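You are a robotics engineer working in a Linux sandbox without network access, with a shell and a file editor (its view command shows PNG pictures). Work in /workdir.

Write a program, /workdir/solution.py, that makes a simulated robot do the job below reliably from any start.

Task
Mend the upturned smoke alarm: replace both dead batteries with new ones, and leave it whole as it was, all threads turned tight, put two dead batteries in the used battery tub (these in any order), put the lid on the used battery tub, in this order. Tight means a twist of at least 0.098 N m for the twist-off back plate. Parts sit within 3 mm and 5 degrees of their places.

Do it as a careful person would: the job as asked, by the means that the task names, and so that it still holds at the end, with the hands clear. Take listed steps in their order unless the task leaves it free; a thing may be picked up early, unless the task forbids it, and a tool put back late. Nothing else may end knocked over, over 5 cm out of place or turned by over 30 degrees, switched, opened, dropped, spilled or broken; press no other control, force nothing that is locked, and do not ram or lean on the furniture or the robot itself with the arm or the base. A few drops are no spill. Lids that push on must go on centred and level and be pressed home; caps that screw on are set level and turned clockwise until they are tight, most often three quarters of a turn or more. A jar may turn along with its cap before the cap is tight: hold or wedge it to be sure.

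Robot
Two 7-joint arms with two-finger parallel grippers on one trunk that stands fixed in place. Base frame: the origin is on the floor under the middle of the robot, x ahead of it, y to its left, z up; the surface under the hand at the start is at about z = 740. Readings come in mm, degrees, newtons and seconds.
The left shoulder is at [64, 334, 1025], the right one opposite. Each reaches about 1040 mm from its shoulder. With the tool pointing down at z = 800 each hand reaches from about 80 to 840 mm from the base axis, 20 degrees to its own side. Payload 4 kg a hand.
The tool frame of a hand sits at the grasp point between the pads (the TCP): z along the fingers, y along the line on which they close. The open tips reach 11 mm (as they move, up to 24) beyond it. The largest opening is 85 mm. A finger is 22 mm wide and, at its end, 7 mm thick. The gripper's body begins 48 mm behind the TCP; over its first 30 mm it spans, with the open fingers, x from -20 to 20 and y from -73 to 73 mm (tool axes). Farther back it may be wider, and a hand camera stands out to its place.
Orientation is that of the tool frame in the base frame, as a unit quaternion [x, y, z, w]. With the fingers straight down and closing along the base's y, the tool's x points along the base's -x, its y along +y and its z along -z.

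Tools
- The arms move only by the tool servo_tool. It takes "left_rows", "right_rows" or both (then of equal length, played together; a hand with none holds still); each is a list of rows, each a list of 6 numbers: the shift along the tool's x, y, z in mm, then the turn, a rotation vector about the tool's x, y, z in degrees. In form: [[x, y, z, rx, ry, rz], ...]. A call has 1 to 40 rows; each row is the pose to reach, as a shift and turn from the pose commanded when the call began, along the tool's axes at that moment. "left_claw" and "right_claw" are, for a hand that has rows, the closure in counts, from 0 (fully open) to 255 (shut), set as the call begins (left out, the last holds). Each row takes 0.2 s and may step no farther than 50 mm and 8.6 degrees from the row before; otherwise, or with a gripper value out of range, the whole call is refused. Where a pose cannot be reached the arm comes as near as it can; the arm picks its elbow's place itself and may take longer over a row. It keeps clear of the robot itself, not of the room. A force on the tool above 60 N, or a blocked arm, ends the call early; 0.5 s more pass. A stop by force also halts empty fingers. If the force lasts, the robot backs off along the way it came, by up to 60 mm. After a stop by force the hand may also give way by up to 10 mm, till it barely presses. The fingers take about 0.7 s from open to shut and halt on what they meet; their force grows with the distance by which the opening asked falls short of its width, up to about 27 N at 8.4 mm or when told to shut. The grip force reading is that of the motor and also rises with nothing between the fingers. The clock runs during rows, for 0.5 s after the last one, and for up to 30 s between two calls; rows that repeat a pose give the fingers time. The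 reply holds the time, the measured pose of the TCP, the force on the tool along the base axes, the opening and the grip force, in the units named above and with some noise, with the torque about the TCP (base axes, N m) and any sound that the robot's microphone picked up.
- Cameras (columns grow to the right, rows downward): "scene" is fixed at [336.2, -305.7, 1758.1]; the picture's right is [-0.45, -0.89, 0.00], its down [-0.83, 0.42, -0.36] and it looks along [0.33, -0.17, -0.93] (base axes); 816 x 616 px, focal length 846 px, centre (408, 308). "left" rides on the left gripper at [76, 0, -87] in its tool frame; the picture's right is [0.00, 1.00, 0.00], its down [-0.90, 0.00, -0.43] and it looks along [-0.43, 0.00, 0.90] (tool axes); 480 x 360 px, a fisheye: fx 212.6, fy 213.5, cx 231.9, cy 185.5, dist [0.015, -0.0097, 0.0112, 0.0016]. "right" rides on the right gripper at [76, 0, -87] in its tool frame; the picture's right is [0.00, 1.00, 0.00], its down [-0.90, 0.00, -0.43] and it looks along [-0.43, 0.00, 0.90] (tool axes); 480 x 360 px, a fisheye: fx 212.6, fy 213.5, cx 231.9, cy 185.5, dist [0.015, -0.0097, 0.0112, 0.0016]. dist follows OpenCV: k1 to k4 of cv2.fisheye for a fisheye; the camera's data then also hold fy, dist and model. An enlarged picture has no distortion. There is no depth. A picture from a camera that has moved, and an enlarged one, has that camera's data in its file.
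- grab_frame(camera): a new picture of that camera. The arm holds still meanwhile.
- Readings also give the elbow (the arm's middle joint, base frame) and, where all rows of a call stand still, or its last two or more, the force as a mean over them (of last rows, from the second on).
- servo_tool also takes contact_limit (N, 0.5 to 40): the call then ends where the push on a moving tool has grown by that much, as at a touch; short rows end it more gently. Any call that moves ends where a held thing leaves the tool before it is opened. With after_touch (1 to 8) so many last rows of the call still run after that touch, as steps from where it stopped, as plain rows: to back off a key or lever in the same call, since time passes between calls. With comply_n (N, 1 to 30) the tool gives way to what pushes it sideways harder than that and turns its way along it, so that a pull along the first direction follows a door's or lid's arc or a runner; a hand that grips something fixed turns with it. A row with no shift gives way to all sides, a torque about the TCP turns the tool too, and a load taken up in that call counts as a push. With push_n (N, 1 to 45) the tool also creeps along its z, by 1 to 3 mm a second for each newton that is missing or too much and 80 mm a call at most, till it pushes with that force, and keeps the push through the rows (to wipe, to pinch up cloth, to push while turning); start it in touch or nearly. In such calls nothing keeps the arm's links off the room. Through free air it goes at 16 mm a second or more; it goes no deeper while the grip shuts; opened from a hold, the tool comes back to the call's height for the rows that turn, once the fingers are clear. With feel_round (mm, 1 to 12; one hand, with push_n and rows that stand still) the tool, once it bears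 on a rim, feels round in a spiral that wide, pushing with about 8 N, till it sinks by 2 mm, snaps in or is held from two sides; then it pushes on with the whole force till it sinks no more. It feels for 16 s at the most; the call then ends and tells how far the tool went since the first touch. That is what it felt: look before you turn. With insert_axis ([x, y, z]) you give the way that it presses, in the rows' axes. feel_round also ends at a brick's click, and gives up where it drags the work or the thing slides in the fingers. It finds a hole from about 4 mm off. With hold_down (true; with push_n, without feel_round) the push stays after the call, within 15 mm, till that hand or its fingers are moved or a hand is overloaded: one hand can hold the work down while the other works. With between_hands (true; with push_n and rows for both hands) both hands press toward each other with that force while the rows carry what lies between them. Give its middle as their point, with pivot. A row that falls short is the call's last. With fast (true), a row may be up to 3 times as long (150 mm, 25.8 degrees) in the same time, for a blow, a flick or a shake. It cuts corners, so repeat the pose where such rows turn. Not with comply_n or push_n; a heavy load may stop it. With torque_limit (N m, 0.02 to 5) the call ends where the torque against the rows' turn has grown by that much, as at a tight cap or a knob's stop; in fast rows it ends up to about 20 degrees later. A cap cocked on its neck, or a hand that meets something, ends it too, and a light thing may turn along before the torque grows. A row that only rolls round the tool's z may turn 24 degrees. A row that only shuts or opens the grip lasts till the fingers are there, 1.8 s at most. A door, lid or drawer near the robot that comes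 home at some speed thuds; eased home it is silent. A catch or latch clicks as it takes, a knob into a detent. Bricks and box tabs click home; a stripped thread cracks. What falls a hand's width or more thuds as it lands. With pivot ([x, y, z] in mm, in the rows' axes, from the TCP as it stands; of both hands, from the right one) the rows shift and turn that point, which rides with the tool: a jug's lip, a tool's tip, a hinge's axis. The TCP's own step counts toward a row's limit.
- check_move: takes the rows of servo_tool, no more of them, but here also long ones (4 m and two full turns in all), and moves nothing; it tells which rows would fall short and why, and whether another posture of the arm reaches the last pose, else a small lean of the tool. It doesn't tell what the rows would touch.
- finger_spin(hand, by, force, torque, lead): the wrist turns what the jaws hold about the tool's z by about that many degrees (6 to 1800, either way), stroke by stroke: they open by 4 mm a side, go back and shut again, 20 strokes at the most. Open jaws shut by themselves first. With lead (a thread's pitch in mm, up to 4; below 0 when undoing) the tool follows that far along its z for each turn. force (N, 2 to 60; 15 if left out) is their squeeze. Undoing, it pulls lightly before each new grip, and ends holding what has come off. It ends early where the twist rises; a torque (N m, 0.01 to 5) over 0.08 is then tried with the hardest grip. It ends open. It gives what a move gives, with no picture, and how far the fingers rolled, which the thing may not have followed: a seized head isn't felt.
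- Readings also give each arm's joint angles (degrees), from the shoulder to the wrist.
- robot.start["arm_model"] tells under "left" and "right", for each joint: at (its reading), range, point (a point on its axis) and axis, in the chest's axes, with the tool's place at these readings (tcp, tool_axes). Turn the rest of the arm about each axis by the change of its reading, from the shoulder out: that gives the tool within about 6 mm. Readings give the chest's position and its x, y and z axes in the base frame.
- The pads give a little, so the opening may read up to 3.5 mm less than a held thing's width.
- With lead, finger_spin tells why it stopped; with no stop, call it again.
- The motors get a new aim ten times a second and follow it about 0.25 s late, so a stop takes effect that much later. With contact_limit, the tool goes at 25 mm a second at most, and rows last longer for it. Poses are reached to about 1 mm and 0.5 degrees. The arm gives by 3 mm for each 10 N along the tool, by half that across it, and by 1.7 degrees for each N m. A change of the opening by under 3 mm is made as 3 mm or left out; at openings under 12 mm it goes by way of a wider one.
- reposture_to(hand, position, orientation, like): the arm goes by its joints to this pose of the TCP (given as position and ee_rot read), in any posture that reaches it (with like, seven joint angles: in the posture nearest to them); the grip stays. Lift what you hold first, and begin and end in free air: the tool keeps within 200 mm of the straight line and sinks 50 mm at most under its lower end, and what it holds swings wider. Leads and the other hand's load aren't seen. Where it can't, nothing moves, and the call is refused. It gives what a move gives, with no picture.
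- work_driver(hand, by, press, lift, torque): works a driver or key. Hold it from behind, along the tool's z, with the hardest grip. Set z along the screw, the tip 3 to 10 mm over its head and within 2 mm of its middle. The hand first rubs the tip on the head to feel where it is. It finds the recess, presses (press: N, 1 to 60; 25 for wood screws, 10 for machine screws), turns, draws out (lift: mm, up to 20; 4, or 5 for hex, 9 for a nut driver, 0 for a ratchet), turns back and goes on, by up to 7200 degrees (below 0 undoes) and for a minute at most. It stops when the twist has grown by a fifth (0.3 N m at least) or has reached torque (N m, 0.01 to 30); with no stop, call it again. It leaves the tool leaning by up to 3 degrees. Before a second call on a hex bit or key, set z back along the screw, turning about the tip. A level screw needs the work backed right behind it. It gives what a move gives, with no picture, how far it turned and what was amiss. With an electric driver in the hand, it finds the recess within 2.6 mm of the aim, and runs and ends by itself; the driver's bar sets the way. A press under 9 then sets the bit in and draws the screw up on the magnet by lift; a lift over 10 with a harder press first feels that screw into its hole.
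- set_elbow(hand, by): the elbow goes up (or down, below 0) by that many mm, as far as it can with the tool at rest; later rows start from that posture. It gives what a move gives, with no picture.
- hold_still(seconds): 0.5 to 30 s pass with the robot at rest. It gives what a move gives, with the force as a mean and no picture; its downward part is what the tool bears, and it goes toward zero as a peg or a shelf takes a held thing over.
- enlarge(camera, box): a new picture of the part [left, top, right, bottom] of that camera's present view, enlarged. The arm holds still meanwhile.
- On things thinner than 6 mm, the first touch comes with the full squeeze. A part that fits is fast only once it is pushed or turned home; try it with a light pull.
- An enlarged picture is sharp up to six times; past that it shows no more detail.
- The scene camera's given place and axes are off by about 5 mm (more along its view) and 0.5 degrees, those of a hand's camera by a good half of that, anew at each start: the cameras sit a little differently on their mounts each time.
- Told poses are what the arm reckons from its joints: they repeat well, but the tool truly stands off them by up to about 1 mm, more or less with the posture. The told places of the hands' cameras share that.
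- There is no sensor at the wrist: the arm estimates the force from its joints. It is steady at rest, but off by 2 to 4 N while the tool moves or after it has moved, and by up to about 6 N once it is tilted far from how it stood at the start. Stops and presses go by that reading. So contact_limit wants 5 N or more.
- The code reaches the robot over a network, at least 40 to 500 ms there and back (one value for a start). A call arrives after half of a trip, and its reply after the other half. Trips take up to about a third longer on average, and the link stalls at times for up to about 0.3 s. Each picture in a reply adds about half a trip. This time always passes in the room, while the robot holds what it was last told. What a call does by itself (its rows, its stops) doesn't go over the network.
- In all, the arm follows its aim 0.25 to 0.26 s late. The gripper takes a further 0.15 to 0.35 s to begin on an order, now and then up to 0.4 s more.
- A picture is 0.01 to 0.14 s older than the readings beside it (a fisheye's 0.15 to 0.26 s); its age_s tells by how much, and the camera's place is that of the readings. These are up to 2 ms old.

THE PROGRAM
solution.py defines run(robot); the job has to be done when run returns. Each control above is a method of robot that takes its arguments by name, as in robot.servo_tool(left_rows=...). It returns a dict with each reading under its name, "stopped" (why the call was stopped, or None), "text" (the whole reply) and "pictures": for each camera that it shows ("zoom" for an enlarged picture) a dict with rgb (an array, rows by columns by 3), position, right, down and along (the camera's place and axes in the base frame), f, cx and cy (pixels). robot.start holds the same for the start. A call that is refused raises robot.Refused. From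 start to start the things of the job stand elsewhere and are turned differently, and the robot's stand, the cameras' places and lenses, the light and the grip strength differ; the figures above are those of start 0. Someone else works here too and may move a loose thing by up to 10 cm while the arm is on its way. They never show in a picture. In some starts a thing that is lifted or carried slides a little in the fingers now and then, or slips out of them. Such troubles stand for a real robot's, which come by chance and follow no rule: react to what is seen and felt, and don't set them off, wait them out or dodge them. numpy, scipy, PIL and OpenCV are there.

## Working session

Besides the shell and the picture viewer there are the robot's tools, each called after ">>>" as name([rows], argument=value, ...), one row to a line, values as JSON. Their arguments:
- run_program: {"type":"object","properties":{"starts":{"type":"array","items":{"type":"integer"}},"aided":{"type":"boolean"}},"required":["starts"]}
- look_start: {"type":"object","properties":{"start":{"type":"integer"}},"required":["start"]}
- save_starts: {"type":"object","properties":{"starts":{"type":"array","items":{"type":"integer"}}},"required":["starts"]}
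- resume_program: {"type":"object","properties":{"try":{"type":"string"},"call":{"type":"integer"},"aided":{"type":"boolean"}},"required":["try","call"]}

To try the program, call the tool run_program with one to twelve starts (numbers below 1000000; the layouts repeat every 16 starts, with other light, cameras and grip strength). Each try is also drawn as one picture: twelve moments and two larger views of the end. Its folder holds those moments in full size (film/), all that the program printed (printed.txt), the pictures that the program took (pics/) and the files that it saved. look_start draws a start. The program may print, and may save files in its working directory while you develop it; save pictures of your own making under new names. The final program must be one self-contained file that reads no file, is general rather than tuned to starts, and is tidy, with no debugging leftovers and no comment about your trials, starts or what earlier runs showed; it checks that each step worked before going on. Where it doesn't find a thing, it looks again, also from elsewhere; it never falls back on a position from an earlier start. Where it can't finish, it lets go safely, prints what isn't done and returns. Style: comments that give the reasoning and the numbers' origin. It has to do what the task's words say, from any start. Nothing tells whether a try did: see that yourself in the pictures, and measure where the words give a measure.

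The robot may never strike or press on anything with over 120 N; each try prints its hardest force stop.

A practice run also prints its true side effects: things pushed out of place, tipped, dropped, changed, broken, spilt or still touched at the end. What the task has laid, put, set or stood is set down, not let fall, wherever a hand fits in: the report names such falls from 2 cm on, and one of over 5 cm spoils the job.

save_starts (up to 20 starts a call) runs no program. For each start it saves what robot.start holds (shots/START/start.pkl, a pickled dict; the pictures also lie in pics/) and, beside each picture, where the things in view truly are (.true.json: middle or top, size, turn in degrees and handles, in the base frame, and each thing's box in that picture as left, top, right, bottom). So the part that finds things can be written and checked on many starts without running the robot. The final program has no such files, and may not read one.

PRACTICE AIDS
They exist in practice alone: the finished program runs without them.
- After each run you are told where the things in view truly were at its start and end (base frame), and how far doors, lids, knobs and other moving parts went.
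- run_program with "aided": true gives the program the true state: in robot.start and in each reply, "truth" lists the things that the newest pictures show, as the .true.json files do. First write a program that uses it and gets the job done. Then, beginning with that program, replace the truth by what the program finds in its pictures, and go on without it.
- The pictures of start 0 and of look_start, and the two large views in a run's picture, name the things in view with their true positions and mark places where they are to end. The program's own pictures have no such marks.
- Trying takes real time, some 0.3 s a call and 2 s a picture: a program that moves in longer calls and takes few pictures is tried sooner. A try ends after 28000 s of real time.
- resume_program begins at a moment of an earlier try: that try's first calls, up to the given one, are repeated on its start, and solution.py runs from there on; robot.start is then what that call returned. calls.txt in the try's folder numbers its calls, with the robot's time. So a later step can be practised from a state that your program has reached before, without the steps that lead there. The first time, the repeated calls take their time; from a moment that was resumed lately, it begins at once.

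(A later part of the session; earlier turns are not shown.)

```bash
cd /workdir && cat src/d_job.py
```

```text
# ---------------------------------------------------------------------------- the job

# width: between the jaws. depth: how far the tips go below the thing's origin, leaving about
# 1.5 mm to what it lies on. wide: the opening to come down with.
Grip = namedtuple("Grip", "width depth wide")
GRIPS = {PLATE: Grip(54.0, 3.2, 63.0), LID: Grip(58.0, 9.0, 72.0),
         NEW_CELL: Grip(14.0, 5.0, 26.0), DEAD_CELL: Grip(14.0, 5.0, 26.0)}

PLATE_SEAT = 5.4  # the plate's top face over the deck's squares
ENTRY = 30.0  # the plate goes on and off this far to the left of locked: the slots' length
BAY_SIDES = (-14.6, 14.6)  # the cells' axes in the deck's frame; they lie 7.5 mm below the squares
TUB_FLOOR = -31.2  # from the rim
LID_HOME = 3.3  # the closed lid's top over the rim


class Job:
    def __init__(self, robot):
        self.right, self.left = Arm(robot, "right"), Arm(robot, "left")
        self.eye = Eye(robot, self.right)
        self.load, self.held = None, None  # the shape last gripped, and its pose in the hand
        self.locked = None  # the plate's pose on the whole alarm
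        self.deck = None
        self.left_out = False
        self.spot, self.bad_spots = None, []
        self.binned = 0
        self.filled = []  # the bays in which a new cell has snapped in
        self.tight = self.lid_snapped = False

    def steps(self):
        """Each step is a name, an attempt that starts from whatever state it finds, and a check."""
        return [
            ("find and measure the alarm", self.measure_up, lambda: self.locked is not None),
            ("take the back plate off", self.take_plate_off, self.plate_is_off),
            ("put the first dead battery in the tub", self.bin_dead_cell, lambda: self.count_binned() >= 1),
            ("put the second dead battery in the tub", self.bin_dead_cell, lambda: self.count_binned() >= 2),
            ("fit the first new battery", lambda: self.fill_bay(0), lambda: self.bay_is_filled(0)),
            ("fit the second new battery", lambda: self.fill_bay(1), lambda: self.bay_is_filled(1)),
            ("set the back plate on", self.seat_plate, self.plate_is_seated),
            ("twist the back plate tight", self.lock_plate, self.plate_is_locked),
            ("put the lid on the tub", self.close_tub, self.tub_is_closed)]

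    def insist(self, name, attempt, check):
        """Tries a step till its check passes. Gives whether it did."""
        for count in range(7):
            for action in (attempt, check):
                try:
                    if action is attempt:
                        if self.holding and count % 3 == 2:  # twice no luck with this grip: take a new one
                            self.lay_aside()
                        attempt()
                    elif not self.holding and check():
                        return True
                except (Trouble, self.right.robot.Refused) as trouble:
                    print(f"While trying to {name}: {trouble}")
                    self.withdraw()
        return False

    def withdraw(self):
        """Brings both hands clear, noting where a thing that is no longer held was lost."""
        if self.held is not None and not self.holding:
            lost, self.held = self.right.pose * self.held, None
            self.eye.last[self.load] = flat(lost.p, lost.yaw).at_height(self.eye.table + 20)
        for action in (self.eye.rise, self.let_alarm_go):
            try:
                action()
            except (Trouble, self.right.robot.Refused) as trouble:
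                print(f"While drawing back: {trouble}")

    def finish(self):
        """Sets down whatever is still held, and leaves the hands well clear."""
        try:
            if self.holding:
                self.lay_aside()
            self.eye.travel(self.right.aim.at_height(self.eye.clear + 80))
        except (Trouble, self.right.robot.Refused) as trouble:
            print(f"While letting go: {trouble}")

    # ------------------------------------------------------------------------ handling

    @property
    def holding(self):
        return self.right.width > 0

    def grip(self, shape, pose, goal=None, wide=None, lean=(0, 0, 0), higher=0.0):
        """Comes down over a thing and shuts the jaws on it."""
        grip = GRIPS[shape]
        wide = wide or grip.wide
        if pose.tilt < 3:  # within the measurement's error of level
            pose = flat(pose.p, pose.yaw)
        spin, below = handy_turn(pose, goal or pose), tip(grip.width) - grip.depth + higher
        hand = within_reach(pose.spun(spin).moved(twist=lean).raised(below), below)
        self.eye.travel(hand.raised(18), wide)
        if self.right.feel(hand, 2.0) > 3.5:
            raise Trouble(f"the fingers don't get down beside the {shape.name}")
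        try:
            self.right.shut(grip.width)
        except Trouble:
            self.right.release(wide)
            raise
        # The jaws centre the thing and square it; only its place in their plane and its pitch stay.
        held = self.right.pose.inverse() * pose
        self.load, self.held = shape, flat(held.p * [1, 0, 1], spin).moved(twist=held.lean * [0, 1, 0])

    def fetch(self, shape, goal=None):
        """Picks up the plate or the lid and gives where it lay. If it has fallen askew, lays it flat first."""
        for _ in range(4):
            pose = self.eye.locate(shape, GRIPS[shape].wide, goal=goal)
            try:
                if abs(pose.R[2, 1]) > 0.45:  # from 27 degrees on, the lower finger finds no room
                    raise Trouble(f"the {shape.name} leans on its side")
                self.grip(shape, pose, goal)
            except Trouble:
                if self.on_seat(pose):
                    raise
                self.nudge(shape, pose)
                continue
            if pose.tilt < 8:
                return pose
            self.eye.rise(self.eye.clear + 20)  # its low end hangs that much deeper
            self.lay_aside()
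        raise Trouble(f"the {shape.name} can't be got hold of")

    def nudge(self, shape, pose):
        """Pushes a thing that the fingers can't get round some 45 mm along its length, away from the alarm."""
        way = unit(pose.R[:, 0] * [1, 1, 0])
        way *= np.copysign(1, way @ (pose.p - self.locked.p))
        hand = flat(pose.p - (shape.radius + 15) * way, bearing(way) + 90)
        hand = hand.spun(handy_turn(hand)).at_height(max(pose.p[2] - 15, self.eye.table + 2) + tip(0))
        self.eye.travel(within_reach(hand), 0)
        self.right.move(within_reach(hand.moved(55 * way)), 5.0, contact_limit=12)
        self.eye.last[shape] = flat(pose.p + 45 * way, pose.yaw)

    def see_load(self):
        """Measures how the load sits in the fingers, as it may have slid. Gives the view."""
        hand = self.right.pose
        view = self.eye.look((hand * self.held).p, 70)
        pose, agreement = None, 0.35
        for x, z in ((0, 0), (0, -4), (-5, 0), (5, 0)):  # a slide must fit clearly better than none
            other, share = fit([view], self.load, hand * self.held.moved([x, 0, z]), [3, 0.2, 2, 0.2, 3, 0.2])
            if share > agreement + 0.1:
                pose, agreement = other, share
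        if pose is None:
            raise Trouble(f"the {self.load.name} doesn't sit as it should in the fingers")
        self.held = hand.inverse() * pose
        return view

    def hand_for(self, target):
        """The hand's pose that brings the load to target."""
        return within_reach(target * self.held.inverse(), -self.held.p[2])

    def either_way(self, target):
        """Of a target that may as well be half turned, the version that suits the wrist."""
        return target.spun(handy_turn(target * self.held.inverse()))

    def carry(self, target):
        """Brings the load to target.

        The plate crosses the alarm's rim end on and only 14 mm over it: should it fall there,
        it stays face up, with room for the fingers at its sides.
        """
        here, height = self.right.aim * self.held, None
        if self.load is PLATE:
            height = self.eye.table + 90
            if apart(here, target) > 40:
                for place in (here, target):
                    hand = self.hand_for(self.either_way(flat(place.p, bearing(target.p - here.p))))
                    self.eye.travel(hand.at_height(height), height=height)
        self.eye.travel(self.hand_for(target), height=height)

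    def lower(self, target, enough):
        """Lowers the load till it bears; gives how far over target it stands."""
        self.right.feel(self.hand_for(target).raised(-8), 8 + enough)
        return self.over(target)

    def over(self, target):
        return (self.right.pose * self.held).p[2] - target.p[2]

    def press(self):
        """Presses the load down till it snaps home, with 25 N at most. Gives whether it did."""
        for _ in range(18):  # the arm gives about 1.5 mm for 2 N
            if "snap" in self.right.heard or self.right.read("ft_force")[2] > 25:
                break
            self.right.move(self.right.aim.raised(-1.5), 2.0)
        return "snap" in self.right.heard

    def put_down(self, opening=None):
        """Lets the load go where it stands, and rises."""
        self.eye.last[self.load], self.held = self.right.pose * self.held, None
        self.right.release(opening or GRIPS[self.load].wide)
        self.right.go(self.right.aim.raised(20), step=10.0)
        self.eye.rise()

    def lay_aside(self):
        """Lays the load on a bare place of the table."""
        spot, self.spot = self.spot or self.eye.free_spot(self.locked, self.bad_spots), None
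        target = self.either_way(spot.raised(self.load.rest))
        self.carry(target.raised(25))
        if self.lower(target, 4) > 7:
            self.bad_spots.append(spot)
            raise Trouble("something lies at the place chosen")
        self.put_down()

    # ------------------------------------------------------------------------ the left hand

    def park_left(self):
        """Out of the right arm's way and its camera's view, already turned toward the work."""
        self.left.go(flat([376, 100, 1040], 130), 0)

    def hold_alarm(self):
        """The alarm lies loose in its cradle and weighs less than a cell's clip holds.

        So the shut left fingers press on its rim, leaning 60 degrees to pass under the right hand.
        """
        toward = unit((LEFT_SHOULDER - self.deck.p) * [1, 1, 0])
        rim = flat(self.deck.p + 50 * toward + 4.5 * UP, bearing(toward))
        touch = (rim * Pose([0, 0, 0], turn([0, 60, 0]))).raised(tip(0))
        self.left_out = True
        self.left.go(touch.raised(50))
        self.left.go(touch.raised(10))
        if not 2 < self.left.feel(touch.raised(-10), 14) < 14:
            raise Trouble("the left fingers don't meet the alarm's rim")
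        self.left.play([self.left.aim] * 5, push_n=20, hold_down=True)

    def let_alarm_go(self):
        if self.left_out:
            self.left.go(self.left.aim.raised(50), step=20.0)
            self.left_out = False
            self.park_left()

    # ------------------------------------------------------------------------ opening the alarm

    def measure_up(self):
        """Finds the alarm, feels the height of its plate, and calibrates the camera on it."""
        self.park_left()
        if not self.eye.overview:
            self.eye.survey(0)
        plate = self.eye.sight(PLATE)[1]
        plate = flat(plate.p, plate.yaw)
        height = DECK.rest + PLATE_SEAT
        # 18 mm from the middle the shut fingers miss both the middle hole and the ribs.
        hand = (plate.spun(handy_turn(plate)) * Pose([18, 0, 0])).at_height(self.eye.table + height + tip(0))
        self.eye.travel(hand.raised(18), 0)
        if not 5 < self.right.feel(hand.raised(-15), 18) < 30:
            raise Trouble("the plate isn't felt where it is seen")
        top = self.right.pose.p[2] - tip(0)
        self.eye.table = top - height
        self.locked = self.eye.calibrate(plate.at_height(top))

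    def on_seat(self, plate):
        """Whether the plate lies right down on the alarm, at whatever turn."""
        return apart(plate, self.locked) < 4 and abs(plate.p[2] - self.locked.p[2]) < 2 and plate.tilt < 3

    def plate_angle(self):
        """How far the held plate is turned to the left of locked."""
        return wrap((self.right.aim * self.held).yaw - self.locked.yaw)

    def take_plate_off(self):
        if not self.holding:
            self.spot = self.eye.free_spot(self.locked, self.bad_spots)
            if self.on_seat(self.fetch(PLATE, self.locked)):
                self.undo_plate()
        self.lay_aside()

    def undo_plate(self):
        """Turns the plate past the slots' end and lifts it a little, watching that the alarm stays."""
        try:
            self.right.move(self.right.aim.spun(max(ENTRY + 5 - self.plate_angle(), 3)), 5.0)
            self.right.move(self.right.aim.raised(7), 2.0)
            deck = self.locked.raised(-PLATE_SEAT)
            view = self.eye.look(deck.p, 75)
            stays, follows = (fit([view], DECK.rim, deck.raised(z), [1.5, 1.5, 1, 0, 0, 0])[1] for z in (0, 6))
            if follows > stays:
                self.right.move(self.right.aim.raised(-7), 2.0)
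                raise Trouble("the alarm comes up with its plate")
        except Trouble:
            if self.holding:
                self.put_down()
            raise

    def plate_is_off(self):
        """The deck's squares show, and the plate lies clear of the alarm."""
        if apart(self.eye.sight(PLATE)[1], self.locked) < 110:
            return False
        self.eye.last[DECK] = self.locked.raised(-PLATE_SEAT)
        self.see_deck()
        return True

    # ------------------------------------------------------------------------ the cells

    def see_deck(self):
        view, self.deck = self.eye.sight(DECK)
        return view

    def follow_deck(self, view):
        """The alarm has play in its cradle: corrects its pose from a close, partly hidden view."""
        deck, agreement = fit([view], DECK, self.deck, [2, 2, 0, 0, 0, 2])
        if agreement < 0.3:
            raise Trouble("the alarm isn't where it was")
        self.deck = deck

    def bay(self, index):
        """The pose of a cell in that bay, its plus end to the red mark."""
        return self.deck * Pose([0, BAY_SIDES[index], -7.5])

    def bay_lean(self, index):
        """The hand leans 3 degrees toward the middle, so that its outer finger clears the rim."""
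        return 3.0 * np.sign(BAY_SIDES[index]) * self.deck.R[:, 0]

    def bay_of(self, cell):
        """The bay that a cell lies in, or None."""
        for index in (0, 1):
            if apart(cell, self.bay(index)) < 5 and abs(wrap(cell.yaw - self.deck.yaw, 180)) < 8:
                return index
        return None

    def take_cell(self, shape, cell, goal=None):
        """Picks a cell up; if it lies in a bay, pulls it out while the left hand holds the alarm."""
        index = self.bay_of(cell)
        if index is None:
            try:
                self.grip(shape, cell, goal)
            except Trouble:  # if it has rolled, the tray's pegs may stand in the jaws' way
                self.grip(shape, cell, goal, higher=3.0)
            return
        spin = 180 * round(wrap(cell.yaw - self.deck.yaw) / 180)
        # 17.5 mm open, the 7 mm fingers fit into the 15 mm between the cells.
        self.eye.travel(self.deck.spun(spin + handy_turn(cell, goal or cell)).at_height(self.eye.clear), 17.5)
        self.hold_alarm()
        self.follow_deck(self.eye.look(self.deck.p, 65))
        self.grip(shape, self.bay(index).spun(spin), goal, 17.5, self.bay_lean(index))
        self.right.move(self.right.aim.moved(12 * UP), 1.5)
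        if self.over(self.bay(index)) < 9:
            self.put_down(17.5)
            raise Trouble("the cell doesn't come out of its clip")
        self.eye.rise()
        self.let_alarm_go()

    def bin_dead_cell(self):
        if not self.holding:
            tub = self.eye.sight(TUB)[1]
            view = self.see_deck()
            full = [index for index in (0, 1) if view.shows(DEAD_CELL, self.bay(index))]
            if len(full) + self.binned >= 2:
                self.take_cell(DEAD_CELL, self.bay(full[0]))
            else:  # one was dropped on its way
                self.take_cell(DEAD_CELL, self.eye.locate(
                    DEAD_CELL, GRIPS[DEAD_CELL].wide, lambda cell: apart(cell, tub) > 30 and self.bay_of(cell) not in full))
        # The fingers pass the tub's rim only along its middle. Leaning 8 degrees about that line
        # brings the second cell 3.5 mm toward the emptier side, so that it rolls off the first.
        view, tub = self.eye.sight(TUB)
        side = min((-1, 1), key=lambda side: self.brown_area(view, tub, side)) if self.binned else 0
        target = self.either_way((tub * Pose([0, 0, 0], turn([8 * side, 0, 0]))).raised(TUB_FLOOR + DEAD_CELL.rest))
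        self.carry(target.raised(45))
        if not -3 < self.lower(target, 22) < 22:  # on the other cell it stands 14 mm high, on the rim 31
            raise Trouble("the cell doesn't come to the tub's floor")
        self.put_down(16.0)
        self.binned += 1

    @staticmethod
    def brown_area(view, tub, side):
        """The square mm of dead cells' sleeves that show in one half of the tub."""
        half = tub * Pose([0, 11.5 * side, TUB_FLOOR + DEAD_CELL.rest])
        return view.share(DEAD_CELL.hues, half, (42, 11.5)) * 84 * 23

    def count_binned(self):
        """A sleeve shows about 650 square mm; but one cell may hide another that was let go there."""
        view, tub = self.eye.sight(TUB)
        seen = round(sum(self.brown_area(view, tub, side) for side in (-1, 1)) / 650)
        self.binned = max(seen, self.binned) if seen else 0
        return self.binned

    def fill_bay(self, index):
        if index in self.filled:
            return
        if not self.holding:
            cell = self.eye.locate(NEW_CELL, GRIPS[NEW_CELL].wide,
                                   lambda cell: self.bay_of(cell) not in self.filled, self.bay(index))
            self.take_cell(NEW_CELL, cell, self.bay(index))
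        self.carry(self.bay(index).moved(twist=self.bay_lean(index)).raised(20))
        self.follow_deck(self.eye.look(self.deck.p, 70))
        self.right.heard = ""
        # The bay leaves 1.2 mm at each end, and the cell may have slid: if it catches, feel along.
        for shift in (0, -1.2, 1.2, -2.4, 2.4):
            target = (self.bay(index) * Pose([shift, 0, 0])).moved(twist=self.bay_lean(index))
            self.right.go(self.hand_for(target.raised(18)), step=10.0)
            if self.lower(target, 8) < 8 and self.press():  # caught on the deck, it stands 13 mm high
                self.put_down(17.0)
                self.filled.append(index)
                del self.eye.last[NEW_CELL]
                return
        self.lay_aside()
        raise Trouble("the cell doesn't snap into its bay")

    def bay_is_filled(self, index):
        """It has snapped in, and lies there with its plus end to the red mark."""
        if index not in self.filled:
            return False
        view, bay = self.see_deck(), self.bay(index)
        if view.shows(NEW_CELL, bay) and NEW_CELL.front(view, bay) > NEW_CELL.front(view, bay.spun(180)):
            return True
        self.filled.remove(index)
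        self.eye.last[NEW_CELL] = bay
        return False

    # ------------------------------------------------------------------------ closing up

    def seat(self):
        """The plate's locked pose on the alarm as that lies now, the same way round as before."""
        return self.deck.spun(180 * round(wrap(self.locked.yaw - self.deck.yaw) / 180)).raised(PLATE_SEAT)

    def seat_plate(self):
        if not self.holding:
            self.fetch(PLATE, self.seat().spun(ENTRY))
        self.carry(self.seat().spun(ENTRY).raised(12))
        # Plate and rim in one picture: the camera's remaining error drops out of their offset.
        self.deck = fit([self.see_load()], DECK.rim, self.deck, [1, 1, 0, 0, 0, 0])[0]
        target = self.seat().spun(ENTRY)
        self.right.go(self.hand_for(target.raised(7)))
        if self.lower(target, 2) > 2:  # it rests on the studs or the guides, which stand 4 mm high
            self.right.play([self.right.aim] * 3, push_n=10, feel_round=3)
            self.see_load()
            if self.over(target) > 2:
                raise Trouble("the plate doesn't drop over the studs")
        self.put_down()

    def plate_is_seated(self):
        plate = self.eye.locate(PLATE, GRIPS[PLATE].wide)
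        return self.on_seat(plate) and -5 < wrap(plate.yaw - self.locked.yaw) < ENTRY + 8

    def lock_plate(self):
        """Twists to 0.45 N m: the 0.098 asked, with room for twice the torque estimate's scatter."""
        self.tight = False
        if self.holding or not self.plate_is_seated():
            self.seat_plate()
        else:
            self.grip(PLATE, self.eye.last[PLATE], self.locked)
            try:
                twists = [self.right.read("ft_torque")[2]]
                while not self.tight and self.plate_angle() > -10:  # at the stop, 0.6 degrees add 0.3 N m
                    self.right.move(self.right.aim.spun(-np.clip(self.plate_angle() - 1, 0.6, 7)), 5.0)
                    twists.append(self.right.read("ft_torque")[2])
                    self.tight = twists[-1] - np.median(twists[:-1]) > 0.45
            finally:
                if self.holding:
                    self.put_down()

    def plate_is_locked(self):
        return (self.tight and self.plate_is_seated()
                and abs(wrap(self.eye.last[PLATE].yaw - self.locked.yaw)) < 4.5)

    def close_tub(self):
        if not self.holding:
            self.fetch(LID)
        target = self.either_way(self.eye.sight(TUB)[1].raised(LID_HOME))
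        self.carry(target.raised(20))
        self.see_load()
        self.right.go(self.hand_for(target.raised(13)))
        self.right.heard = ""
        # On the rim instead of round it, the lid stands 8 mm high.
        if not -3 < self.lower(target, 3) < 4.5 or not self.press():
            raise Trouble("the lid doesn't snap on")
        self.lid_snapped = True
        self.put_down()

    def tub_is_closed(self):
        if not self.lid_snapped:
            return False
        lid = self.eye.locate(LID, GRIPS[LID].wide)
        return abs(lid.p[2] - self.eye.table - TUB.rest - LID_HOME) < 2.5 and lid.tilt < 3


def run(robot):
    job = Job(robot)
    steps = job.steps()
    while steps and job.insist(*steps[0]):
        steps.pop(0)
    job.finish()
    print("Not done: " + "; ".join(step[0] for step in steps) if steps else "The job is done.")
```

```bash
cd /workdir && ./build.sh dev && cat build.sh dev/wrap.py dev/off.py dev/sum.sh drops.sh fault.sh dev/t1.py
```

```text
1301 solution.py
#!/bin/bash
cd /workdir; cat src/0_head.py src/a_geometry.py src/b_vision.py src/c_arm.py src/d_job.py > solution.py
[ "$1" = dev ] && cat dev/wrap.py >> solution.py
python3 -m py_compile solution.py && (python3 -m pyflakes solution.py 2>/dev/null; wc -l solution.py)


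# ======================================================================== DEV ONLY
import pickle as _pk, time as _tm, traceback as _tb
np.set_printoptions(suppress=True, precision=1, linewidth=220)
_L = open('log.txt', 'w'); _S = dict(truth=[], n=0, views=[], t0=_tm.time())
def _log(*a): print(*a, file=_L, flush=True)
def _P(p): return '%s y%.1f l%s' % (p.p, p.yaw, p.lean[:2]) if isinstance(p, Pose) else ('%.2f' % p if isinstance(p, float) else ('' if isinstance(p, View) else (p.name if isinstance(p, Shape) else ('(' + ' '.join(_P(x) for x in p) + ')' if isinstance(p, tuple) else ('' if callable(p) else str(p))))))
_N = {'back plate': 'twist-off', 'open alarm': 'upturned', 'rim': 'upturned', 'tub': 'used battery tub', 'lid': 'green tub lid', 'new battery': 'fresh', 'dead battery': 'dead batt'}
def _T(shape, pose):
    c = [t for t in _S['truth'] or [] if _N[shape.name] in t['name'] and 'centre' in t]
    if not c: return ''
    t = min(c, key=lambda t: np.linalg.norm(pose.p - t['centre']))
    return ' TRUE d=%s dy=%.1f tilt %s' % (pose.p - t['centre'], wrap(pose.yaw - t['yaw']), t['tilt'])
class _R:
    def __init__(s, r): s.r = r; s.start = r.start; s.Refused = r.Refused
    def __getattr__(s, n):
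        def f(**k):
            r = getattr(s.r, n)(**k); _S['n'] += 1
            if n == "grab_frame": pass
            elif n == "enlarge": _S['truth'] = r.get('truth'); _S['pic'] = r['pictures']['zoom']
            else:
                h = 'left' if 'left_rows' in k else 'right'
                o = {a: b for a, b in k.items() if 'rows' not in a}
                _log('      #%d t%.0f %s' % (_S['n'], r['clock'], h[0]), np.array(r[h + '_position']), 'y%.1f' % Pose([0, 0, 0], Rotation.from_quat(r[h + '_ee_rot']).as_matrix() @ FLIP).yaw, 'F', np.array(r[h + '_ft_force']), 'Tz', r[h + '_ft_torque'][2], 'op', r[h + '_opening'], o or '', (r['stopped'] or '')[17:70], ' '.join(l for l in r['text'].splitlines() if 'heard' in l))
            return r
        return f
def _wrap(owner, name):
    g = getattr(owner, name)
    def f(self, *a, **k):
        _log('>', name, *[_P(x) for x in a])
        try: r = g(self, *a, **k)
        except Trouble as e: _log('< ', name, 'TROUBLE', e); raise
        if r is not None: _log('< ', name, _P(r))
        if name in ('see_load', 'grip'): _log('   held', _P(self.held), _T(self.load, self.right.pose * self.held))
        if name == 'measure_up': _log('   table', round(self.eye.table, 2), 'mount', np.round(self.eye.mount, 2).tolist())
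        return r
    setattr(owner, name, f)
for _n in 'measure_up take_plate_off undo_plate plate_is_off bin_dead_cell count_binned fill_bay bay_is_filled seat_plate plate_is_seated lock_plate plate_is_locked close_tub tub_is_closed grip see_load lower press put_down lay_aside hold_alarm take_cell withdraw fetch nudge carry'.split(): _wrap(Job, _n)
for _n in 'survey inspect locate free_spot'.split(): _wrap(Eye, _n)
_wrap(Arm, 'feel')
_fit = fit
def fit(views, shape, pose, *a, **k):
    r = _fit(views, shape, pose, *a, **k); _log('    fit', shape.name, len(views), _P(r[0]), 'q%.2f' % r[1], _T(shape, r[0])); return r
_look = Eye.look
def _lk(self, *a):
    v = _look(self, *a); p = _S['pic']; i = len(_S['views'])
    _S['views'].append(dict(p, rgb=cv2.imencode('.jpg', np.ascontiguousarray(p['rgb'][:, :, ::-1]), [1, 97, cv2.IMWRITE_JPEG_SAMPLING_FACTOR, cv2.IMWRITE_JPEG_SAMPLING_FACTOR_444])[1], tcp=v.hand.p, R=v.hand.R, mount=v.mount, cast=v.cast, truth=_S['truth']))
    _log('      #%d view %d' % (_S['n'], i)); return v
Eye.look = _lk
_share = View.share
def _sh(self, hues, pose, half):
    r = _share(self, hues, pose, half)
    if half == (42, 11.5): _log('    area', round(r * 84 * 23))
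    return r
View.share = _sh
_run = run
def run(robot):
    try: _run(_R(robot))
    except Exception: _log(_tb.format_exc()); print(_tb.format_exc()[-600:])
    finally:
        _pk.dump(_S['views'], open('views.pkl', 'wb')); _log('END calls', _S['n'], 'views', len(_S['views']), 'real', round(_tm.time() - _S['t0']))
import sys, glob, pickle, time, json
exec(open("/workdir/src/0_head.py").read())
exec(open('/workdir/src/a_geometry.py').read()); exec(open('/workdir/src/b_vision.py').read())
np.set_printoptions(suppress=True, precision=2, linewidth=200)
sys.path.insert(0,'/workdir/dev')
from show import montage
def D(s): return glob.glob(f'/workdir/runs/01[67]_start{s}')[0]
def load(f): return pickle.load(open(f,'rb'))
def V(f, mount, cast=np.zeros(3)):
    p=load(f); v=View(p, Pose(p['tcp'],p['R']), mount, cast); v.truth=p['truth']; v.rgb=p['rgb']; return v
def true(s,name): return [t for t in load(D(s)+'/truth.pkl') if t['name']==name]
def draw(v, shape, pose, k=2):
    im=cv2.resize(np.ascontiguousarray(v.rgb[:,:,::-1]),None,fx=k,fy=k,interpolation=cv2.INTER_CUBIC)
    e=shape.edges(pose.inverse().at(v.camera().p))
    for u in v.project(pose.at(e[:,0])): cv2.circle(im,tuple(int(x) for x in np.round(((u+0.5)*k-0.5)*8)),8,(0,255,255),-1,cv2.LINE_AA,3)
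    return im
def VS(run):
    out=[]
    for p in load(glob.glob(f'/workdir/runs/{run}*/views.pkl')[0]):
        p['rgb']=cv2.imdecode(p['rgb'],1)[:,:,::-1]; v=View(p,Pose(p['tcp'],p['R']),p['mount'],p['cast']); v.truth=p['truth']; v.rgb=p['rgb']; out.append(v)
    return out
#!/bin/bash
for d in /workdir/runs/$1_start*; do echo "== $(basename $d) $(tail -n1 $d/log.txt)"; grep -h "TROUBLE\|Traceback\|Error" $d/log.txt | sort | uniq -c | cut -c1-140; grep -c "> survey" $d/log.txt | tr '\n' ' '; grep -c "> inspect" $d/log.txt | tr '\n' ' '; grep "<  lower" $d/log.txt | awk '{printf "%s ",$3}'; grep "table" $d/log.txt | cut -c1-16; done
#!/bin/bash
cd /workdir; ./build.sh dev
echo "SUBJECTS = [('plate', 'twist-off')] * $1 + [('lid', 'green tub lid')] * $2" >> solution.py
cat dev/drops.py >> solution.py; python3 -m py_compile solution.py
#!/bin/bash
cd /workdir; ./build.sh dev
echo "FAULT_GRIPS = $1
FAULT_CALLS = dict(plate1=[3,4], dead1=[2,3,4], dead2=[2,3,4], new1=[1,1,2], new2=[1,1,2], plate2=[1,2], lid1=[1,2,3])" >> solution.py
cat dev/fault.py >> solution.py; python3 -m py_compile solution.py
exec(open('/workdir/dev/off.py').read())
VV=VS('027_start60')
def climb(view,shape,hit):
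    for _ in range(8):
        sightline=unit(view.camera().p-hit.pose.p)
        planes=[hit.pose.moved(twist=s*hit.pose.R[:,a]) for s in (-7,7) for a in (0,1)]+[hit.pose.moved(s*sightline) for s in (-7,7)]
        best=max((search(view,shape,p,4,1.3)[0] for p in planes),key=lambda h:h.score)
        if best.score<=hit.score: break
        hit=best
    return hit
for i in (18,20,21,19,22,23,24,25):
    v=VV[i]; 
    # point of view centre on the z=768 plane
    c=v.camera(); d=c.R@np.r_[(np.array(v.log.shape[1::-1])/2-v.middle)/v.f,1]; g=c.p+d*(768-c.p[2])/d[2]
    t0=time.time()
    lev=[search(v,PLATE,Pose([g[0],g[1],745+z]),65,1.3)[0] for z in PLATE.floors]
    til=[search(v,PLATE,Pose(g,turn(30*turn(a*UP)[:,0])),65,1.3)[0] for a in range(0,360,45)]
    t1=time.time()
    print(i,'guess',g,'level',[round(h.score,2) for h in lev],'tilt',[round(h.score,2) for h in til],round(t1-t0,1))
    for h in sorted(lev+til,key=lambda h:-h.score)[:3]:
        k=climb(v,PLATE,h); print('    %.2f -> %.2f'%(h.score,k.score),k.pose.p,k.pose.lean[:2],round(k.pose.yaw),round(time.time()-t1,1))
print([t for t in VV[18].truth if 'twist' in t['name']])
```

>>> run_program(starts=[60,74,75,76,77,78], aided=true)

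```text
start 60: the program ran to its end; ended at 505 s after 262 calls; force stops 0; side effects: none; picture: runs/030_start60/film.png
truly, at the start (base frame, mm): fresh battery middle [513.0, -544.0, 751.0], turned -95.0 degrees; fresh battery middle [561.0, -548.0, 751.0], turned 85.0 degrees; twist-off back plate middle [650.0, -420.0, 795.0], turned -90.0 degrees; dead battery middle [665.0, -421.0, 783.0], turned -90.0 degrees; used battery tub top [407.0, -392.0, 744.0], turned -16.0 degrees; used battery tub middle [407.0, -392.0, 758.0], turned -16.0 degrees; orange terminal plug middle [546.0, -41.0, 756.0], turned -90.0 degrees; yellow terminal plug middle [546.0, -93.0, 756.0], turned -90.0 degrees; white terminal plug middle [546.0, 11.0, 756.0], turned -90.0 degrees; red fuse carrier middle [604.0, -41.0, 756.0], turned -90.0 degrees; red fuse carrier middle [604.0, -93.0, 756.0], turned -90.0 degrees; grey relay middle [604.0, 11.0, 758.0], turned -90.0 degrees; blue terminal plug middle [546.0, 63.0, 756.0], turned -90.0 degrees; grey relay middle [604.0, 63.0, 758.0], turned -90.0 degrees; brass thumb nut middle [662.0, -41.0, 753.0], turned -90.0 degrees; wing nut middle [662.0, -93.0, 755.0], turned -90.0 degrees
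truly, at the end (base frame, mm): fresh battery middle [665.0, -421.0, 783.0], turned -92.0 degrees; fresh battery middle [636.0, -420.0, 783.0], turned -91.0 degrees; twist-off back plate middle [650.0, -420.0, 795.0], turned -93.0 degrees; used battery tub top [408.0, -393.0, 744.0], turned -16.0 degrees; used battery tub middle [408.0, -393.0, 758.0], turned -16.0 degrees; green tub lid middle [408.0, -393.0, 773.0], turned -16.0 degrees; small clear tray middle [538.0, -546.0, 746.0], turned -95.0 degrees; upturned smoke alarm middle [650.0, -420.0, 771.0], turned -92.0 degrees; blue terminal plug middle [546.0, 63.0, 756.0], turned -90.0 degrees; white terminal plug middle [546.0, 11.0, 756.0], turned -90.0 degrees; orange terminal plug middle [546.0, -41.0, 756.0], turned -90.0 degrees; grey relay middle [604.0, 63.0, 758.0], turned -90.0 degrees; yellow terminal plug middle [546.0, -93.0, 756.0], turned -90.0 degrees; grey relay middle [604.0, 11.0, 758.0], turned -90.0 degrees; red fuse carrier middle [604.0, -41.0, 756.0], turned -90.0 degrees; red fuse carrier middle [604.0, -93.0, 756.0], turned -90.0 degrees
The job is done.

start 74: the program ran to its end; ended at 437 s after 260 calls; force stops 0; side effects: none; picture: runs/030_start74/film.png
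truly, at the start (base frame, mm): fresh battery middle [630.0, -619.0, 751.0], turned -70.0 degrees; fresh battery middle [674.0, -602.0, 751.0], turned 110.0 degrees; twist-off back plate middle [650.0, -470.0, 795.0], turned -90.0 degrees; used battery tub top [521.0, -656.0, 744.0], turned -81.0 degrees; used battery tub middle [521.0, -656.0, 758.0], turned -81.0 degrees; blue terminal plug middle [546.0, 13.0, 756.0], turned -90.0 degrees; white terminal plug middle [546.0, -39.0, 756.0], turned -90.0 degrees; orange terminal plug middle [546.0, -91.0, 756.0], turned -90.0 degrees; yellow terminal plug middle [546.0, -143.0, 756.0], turned -90.0 degrees; grey relay middle [604.0, 13.0, 758.0], turned -90.0 degrees; grey relay middle [604.0, -39.0, 758.0], turned -90.0 degrees; red fuse carrier middle [604.0, -91.0, 756.0], turned -90.0 degrees; red fuse carrier middle [604.0, -143.0, 756.0], turned -90.0 degrees; upturned smoke alarm middle [650.0, -470.0, 771.0], turned -90.0 degrees; round buzzer middle [662.0, 13.0, 754.0], turned -90.0 degrees; dark parts holder middle [645.0, -65.0, 748.0], turned -90.0 degrees
truly, at the end (base frame, mm): fresh battery middle [636.0, -470.0, 783.0], turned -91.0 degrees; fresh battery middle [665.0, -471.0, 783.0], turned -91.0 degrees; twist-off back plate middle [650.0, -470.0, 795.0], turned -93.0 degrees; used battery tub top [522.0, -656.0, 744.0], turned -81.0 degrees; used battery tub middle [522.0, -656.0, 758.0], turned -81.0 degrees; green tub lid middle [522.0, -656.0, 773.0], turned -81.0 degrees; small clear tray middle [652.0, -610.0, 746.0], turned -70.0 degrees; upturned smoke alarm middle [650.0, -470.0, 771.0], turned -91.0 degrees; blue terminal plug middle [546.0, 13.0, 756.0], turned -90.0 degrees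; white terminal plug middle [546.0, -39.0, 756.0], turned -90.0 degrees; grey relay middle [604.0, 13.0, 758.0], turned -90.0 degrees; orange terminal plug middle [546.0, -91.0, 756.0], turned -90.0 degrees; grey relay middle [604.0, -39.0, 758.0], turned -90.0 degrees; battery leaflet middle [884.0, -497.0, 873.0], turned -84.0 degrees; yellow terminal plug middle [546.0, -143.0, 756.0], turned -90.0 degrees; red fuse carrier middle [604.0, -91.0, 756.0], turned -90.0 degrees
The job is done.

start 75: the program ran to its end; ended at 493 s after 306 calls; force stops 0; side effects: sv alarm was pushed out of place; sv plate is still touched; picture: runs/030_start75/film.png
truly, at the start (base frame, mm): fresh battery middle [637.0, -640.0, 751.0], turned -61.0 degrees; fresh battery middle [678.0, -616.0, 751.0], turned 119.0 degrees; twist-off back plate middle [650.0, -420.0, 795.0], turned -90.0 degrees; used battery tub top [389.0, -260.0, 744.0], turned -139.0 degrees; used battery tub middle [389.0, -260.0, 758.0], turned -139.0 degrees; yellow terminal plug middle [546.0, -93.0, 756.0], turned -90.0 degrees; orange terminal plug middle [546.0, -41.0, 756.0], turned -90.0 degrees; white terminal plug middle [546.0, 11.0, 756.0], turned -90.0 degrees; red fuse carrier middle [604.0, -93.0, 756.0], turned -90.0 degrees; red fuse carrier middle [604.0, -41.0, 756.0], turned -90.0 degrees; blue terminal plug middle [546.0, 63.0, 756.0], turned -90.0 degrees; grey relay middle [604.0, 11.0, 758.0], turned -90.0 degrees; grey relay middle [604.0, 63.0, 758.0], turned -90.0 degrees; wing nut middle [662.0, -93.0, 755.0], turned -90.0 degrees; brass thumb nut middle [662.0, -41.0, 753.0], turned -90.0 degrees; dark parts holder middle [645.0, -15.0, 748.0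], turned -90.0 degrees
truly, at the end (base frame, mm): fresh battery middle [542.0, -497.0, 775.0], turned 59.0 degrees; fresh battery middle [517.0, -482.0, 775.0], turned 59.0 degrees; twist-off back plate middle [530.0, -491.0, 787.0], turned 30.0 degrees; dead battery middle [396.0, -266.0, 751.0], turned 40.0 degrees; dead battery middle [382.0, -251.0, 751.0], turned 41.0 degrees; used battery tub top [390.0, -261.0, 744.0], turned -140.0 degrees; used battery tub middle [390.0, -261.0, 758.0], turned -140.0 degrees; upturned smoke alarm middle [530.0, -491.0, 763.0], turned 59.0 degrees; small clear tray middle [658.0, -627.0, 746.0], turned -61.0 degrees; green tub lid middle [591.0, -292.0, 745.0], turned -89.0 degrees; blue terminal plug middle [546.0, 63.0, 756.0], turned -90.0 degrees; white terminal plug middle [546.0, 11.0, 756.0], turned -90.0 degrees; orange terminal plug middle [546.0, -41.0, 756.0], turned -90.0 degrees; grey relay middle [604.0, 63.0, 758.0], turned -90.0 degrees; grey relay middle [604.0, 11.0, 758.0], turned -90.0 degrees; yellow terminal plug middle [546.0, -93.0, 756.0], turned -90.0 degrees
While trying to twist the back plate tight: the plate doesn't drop over the studs
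While trying to twist the back plate tight: the right hand doesn't get to [ 675. -376.  829.]
While trying to twist the back plate tight: the right hand doesn't get to [ 676. -376.  829.]
While trying to twist the back plate tight: the right hand doesn't get to [ 678. -376.  829.]
While trying to twist the back plate tight: the right hand doesn't get to [ 675. -376.  829.]
While trying to twist the back plate tight: the right hand doesn't get to [ 677. -376.  829.]
While letting go: the right hand doesn't get to [ 528. -491.  787.]
Not done: twist the back plate tight; put the lid on the tub

start 76: the program ran to its end; ended at 495 s after 256 calls; force stops 0; side effects: none; picture: runs/030_start76/film.png
truly, at the start (base frame, mm): fresh battery middle [513.0, -544.0, 751.0], turned -95.0 degrees; fresh battery middle [561.0, -548.0, 751.0], turned 85.0 degrees; twist-off back plate middle [650.0, -420.0, 795.0], turned -90.0 degrees; used battery tub top [407.0, -392.0, 744.0], turned -16.0 degrees; used battery tub middle [407.0, -392.0, 758.0], turned -16.0 degrees; small clear tray middle [537.0, -546.0, 746.0], turned -95.0 degrees; upturned smoke alarm middle [650.0, -420.0, 771.0], turned -90.0 degrees; orange terminal plug middle [546.0, -41.0, 756.0], turned -90.0 degrees; white terminal plug middle [546.0, 11.0, 756.0], turned -90.0 degrees; yellow terminal plug middle [546.0, -93.0, 756.0], turned -90.0 degrees; blue terminal plug middle [546.0, 63.0, 756.0], turned -90.0 degrees; grey relay middle [604.0, 11.0, 758.0], turned -90.0 degrees; red fuse carrier middle [604.0, -41.0, 756.0], turned -90.0 degrees; red fuse carrier middle [604.0, -93.0, 756.0], turned -90.0 degrees; grey relay middle [604.0, 63.0, 758.0], turned -90.0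 degrees; green tub lid middle [570.0, -278.0, 745.0], turned -66.0 degrees
truly, at the end (base frame, mm): fresh battery middle [664.0, -421.0, 783.0], turned -92.0 degrees; fresh battery middle [635.0, -420.0, 783.0], turned -91.0 degrees; twist-off back plate middle [650.0, -420.0, 795.0], turned -92.0 degrees; dead battery middle [409.0, -386.0, 751.0], turned -16.0 degrees; used battery tub top [408.0, -392.0, 744.0], turned -16.0 degrees; used battery tub middle [408.0, -392.0, 758.0], turned -16.0 degrees; green tub lid middle [408.0, -392.0, 773.0], turned -16.0 degrees; small clear tray middle [537.0, -546.0, 746.0], turned -95.0 degrees; upturned smoke alarm middle [650.0, -420.0, 771.0], turned -92.0 degrees; blue terminal plug middle [546.0, 63.0, 756.0], turned -90.0 degrees; white terminal plug middle [546.0, 11.0, 756.0], turned -90.0 degrees; orange terminal plug middle [546.0, -41.0, 756.0], turned -90.0 degrees; grey relay middle [604.0, 63.0, 758.0], turned -90.0 degrees; yellow terminal plug middle [546.0, -93.0, 756.0], turned -90.0 degrees; grey relay middle [604.0, 11.0, 758.0], turned -90.0 degrees; red fuse carrier middle [604.0, -41.0, 756.0], turned -90.0 degrees
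The job is done.

start 77: the program ran to its end; ended at 429 s after 255 calls; force stops 0; side effects: none; picture: runs/030_start77/film.png
truly, at the start (base frame, mm): fresh battery middle [655.0, -555.0, 751.0], turned -90.0 degrees; fresh battery middle [703.0, -554.0, 751.0], turned 90.0 degrees; twist-off back plate middle [650.0, -420.0, 795.0], turned -90.0 degrees; dead battery middle [665.0, -421.0, 783.0], turned -90.0 degrees; used battery tub top [573.0, -236.0, 744.0], turned 62.0 degrees; used battery tub middle [573.0, -236.0, 758.0], turned 62.0 degrees; orange terminal plug middle [546.0, -41.0, 756.0], turned -90.0 degrees; white terminal plug middle [546.0, 11.0, 756.0], turned -90.0 degrees; yellow terminal plug middle [546.0, -93.0, 756.0], turned -90.0 degrees; blue terminal plug middle [546.0, 63.0, 756.0], turned -90.0 degrees; red fuse carrier middle [604.0, -41.0, 756.0], turned -90.0 degrees; grey relay middle [604.0, 11.0, 758.0], turned -90.0 degrees; red fuse carrier middle [604.0, -93.0, 756.0], turned -90.0 degrees; grey relay middle [604.0, 63.0, 758.0], turned -90.0 degrees; dark parts holder middle [645.0, -15.0, 748.0], turned -90.0 degrees; brass thumb nut middle [662.0, -41.0, 753.0], turned -90.0 degrees
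truly, at the end (base frame, mm): fresh battery middle [665.0, -421.0, 783.0], turned -91.0 degrees; fresh battery middle [636.0, -420.0, 783.0], turned -91.0 degrees; twist-off back plate middle [650.0, -420.0, 795.0], turned -93.0 degrees; used battery tub top [576.0, -239.0, 744.0], turned 62.0 degrees; used battery tub middle [576.0, -239.0, 758.0], turned 62.0 degrees; green tub lid middle [576.0, -239.0, 773.0], turned -118.0 degrees; red fuse carrier middle [604.0, -93.0, 756.0], turned -90.0 degrees; yellow terminal plug middle [546.0, -93.0, 756.0], turned -90.0 degrees; wing nut middle [662.0, -93.0, 755.0], turned -90.0 degrees; upturned smoke alarm middle [650.0, -420.0, 771.0], turned -91.0 degrees; red fuse carrier middle [604.0, -41.0, 756.0], turned -90.0 degrees; orange terminal plug middle [546.0, -41.0, 756.0], turned -90.0 degrees; brass thumb nut middle [662.0, -41.0, 753.0], turned -90.0 degrees; display unit middle [733.0, -67.0, 757.0], turned -90.0 degrees; dark parts holder middle [645.0, -15.0, 748.0], turned -90.0 degrees; grey relay middle [604.0, 11.0, 758.0], turned -90.0 degrees
While trying to take the back plate off: it slipped out of the fingers
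The job is done.

start 78: the program ran to its end; ended at 545 s after 265 calls; force stops 0; side effects: none; picture: runs/030_start78/film.png
truly, at the start (base frame, mm): fresh battery middle [549.0, -504.0, 751.0], turned -114.0 degrees; fresh battery middle [593.0, -523.0, 751.0], turned 66.0 degrees; twist-off back plate middle [700.0, -420.0, 795.0], turned -90.0 degrees; used battery tub top [540.0, -256.0, 744.0], turned 78.0 degrees; used battery tub middle [540.0, -256.0, 758.0], turned 78.0 degrees; orange terminal plug middle [596.0, -41.0, 756.0], turned -90.0 degrees; white terminal plug middle [596.0, 11.0, 756.0], turned -90.0 degrees; yellow terminal plug middle [596.0, -93.0, 756.0], turned -90.0 degrees; blue terminal plug middle [596.0, 63.0, 756.0], turned -90.0 degrees; small clear tray middle [571.0, -513.0, 746.0], turned -114.0 degrees; grey relay middle [654.0, 11.0, 758.0], turned -90.0 degrees; red fuse carrier middle [654.0, -41.0, 756.0], turned -90.0 degrees; grey relay middle [654.0, 63.0, 758.0], turned -90.0 degrees; red fuse carrier middle [654.0, -93.0, 756.0], turned -90.0 degrees; dark parts holder middle [695.0, -15.0, 748.0], turned -90.0 degrees; brass thumb nut middle [712.0, -41.0, 753.0], turned -90.0 degrees
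truly, at the end (base frame, mm): fresh battery middle [685.0, -420.0, 783.0], turned -91.0 degrees; fresh battery middle [714.0, -421.0, 783.0], turned -92.0 degrees; twist-off back plate middle [700.0, -420.0, 795.0], turned -92.0 degrees; used battery tub top [539.0, -255.0, 744.0], turned 78.0 degrees; used battery tub middle [539.0, -255.0, 758.0], turned 78.0 degrees; green tub lid middle [539.0, -255.0, 773.0], turned -102.0 degrees; yellow terminal plug middle [596.0, -93.0, 756.0], turned -90.0 degrees; red fuse carrier middle [654.0, -93.0, 756.0], turned -90.0 degrees; upturned smoke alarm middle [700.0, -420.0, 771.0], turned -92.0 degrees; orange terminal plug middle [596.0, -41.0, 756.0], turned -90.0 degrees; wing nut middle [712.0, -93.0, 755.0], turned -90.0 degrees; red fuse carrier middle [654.0, -41.0, 756.0], turned -90.0 degrees; small clear tray middle [570.0, -513.0, 746.0], turned -115.0 degrees; white terminal plug middle [596.0, 11.0, 756.0], turned -90.0 degrees; brass thumb nut middle [712.0, -41.0, 753.0], turned -90.0 degrees; grey relay middle [654.0, 11.0, 758.0], turned -90.0 degrees
The job is done.
```

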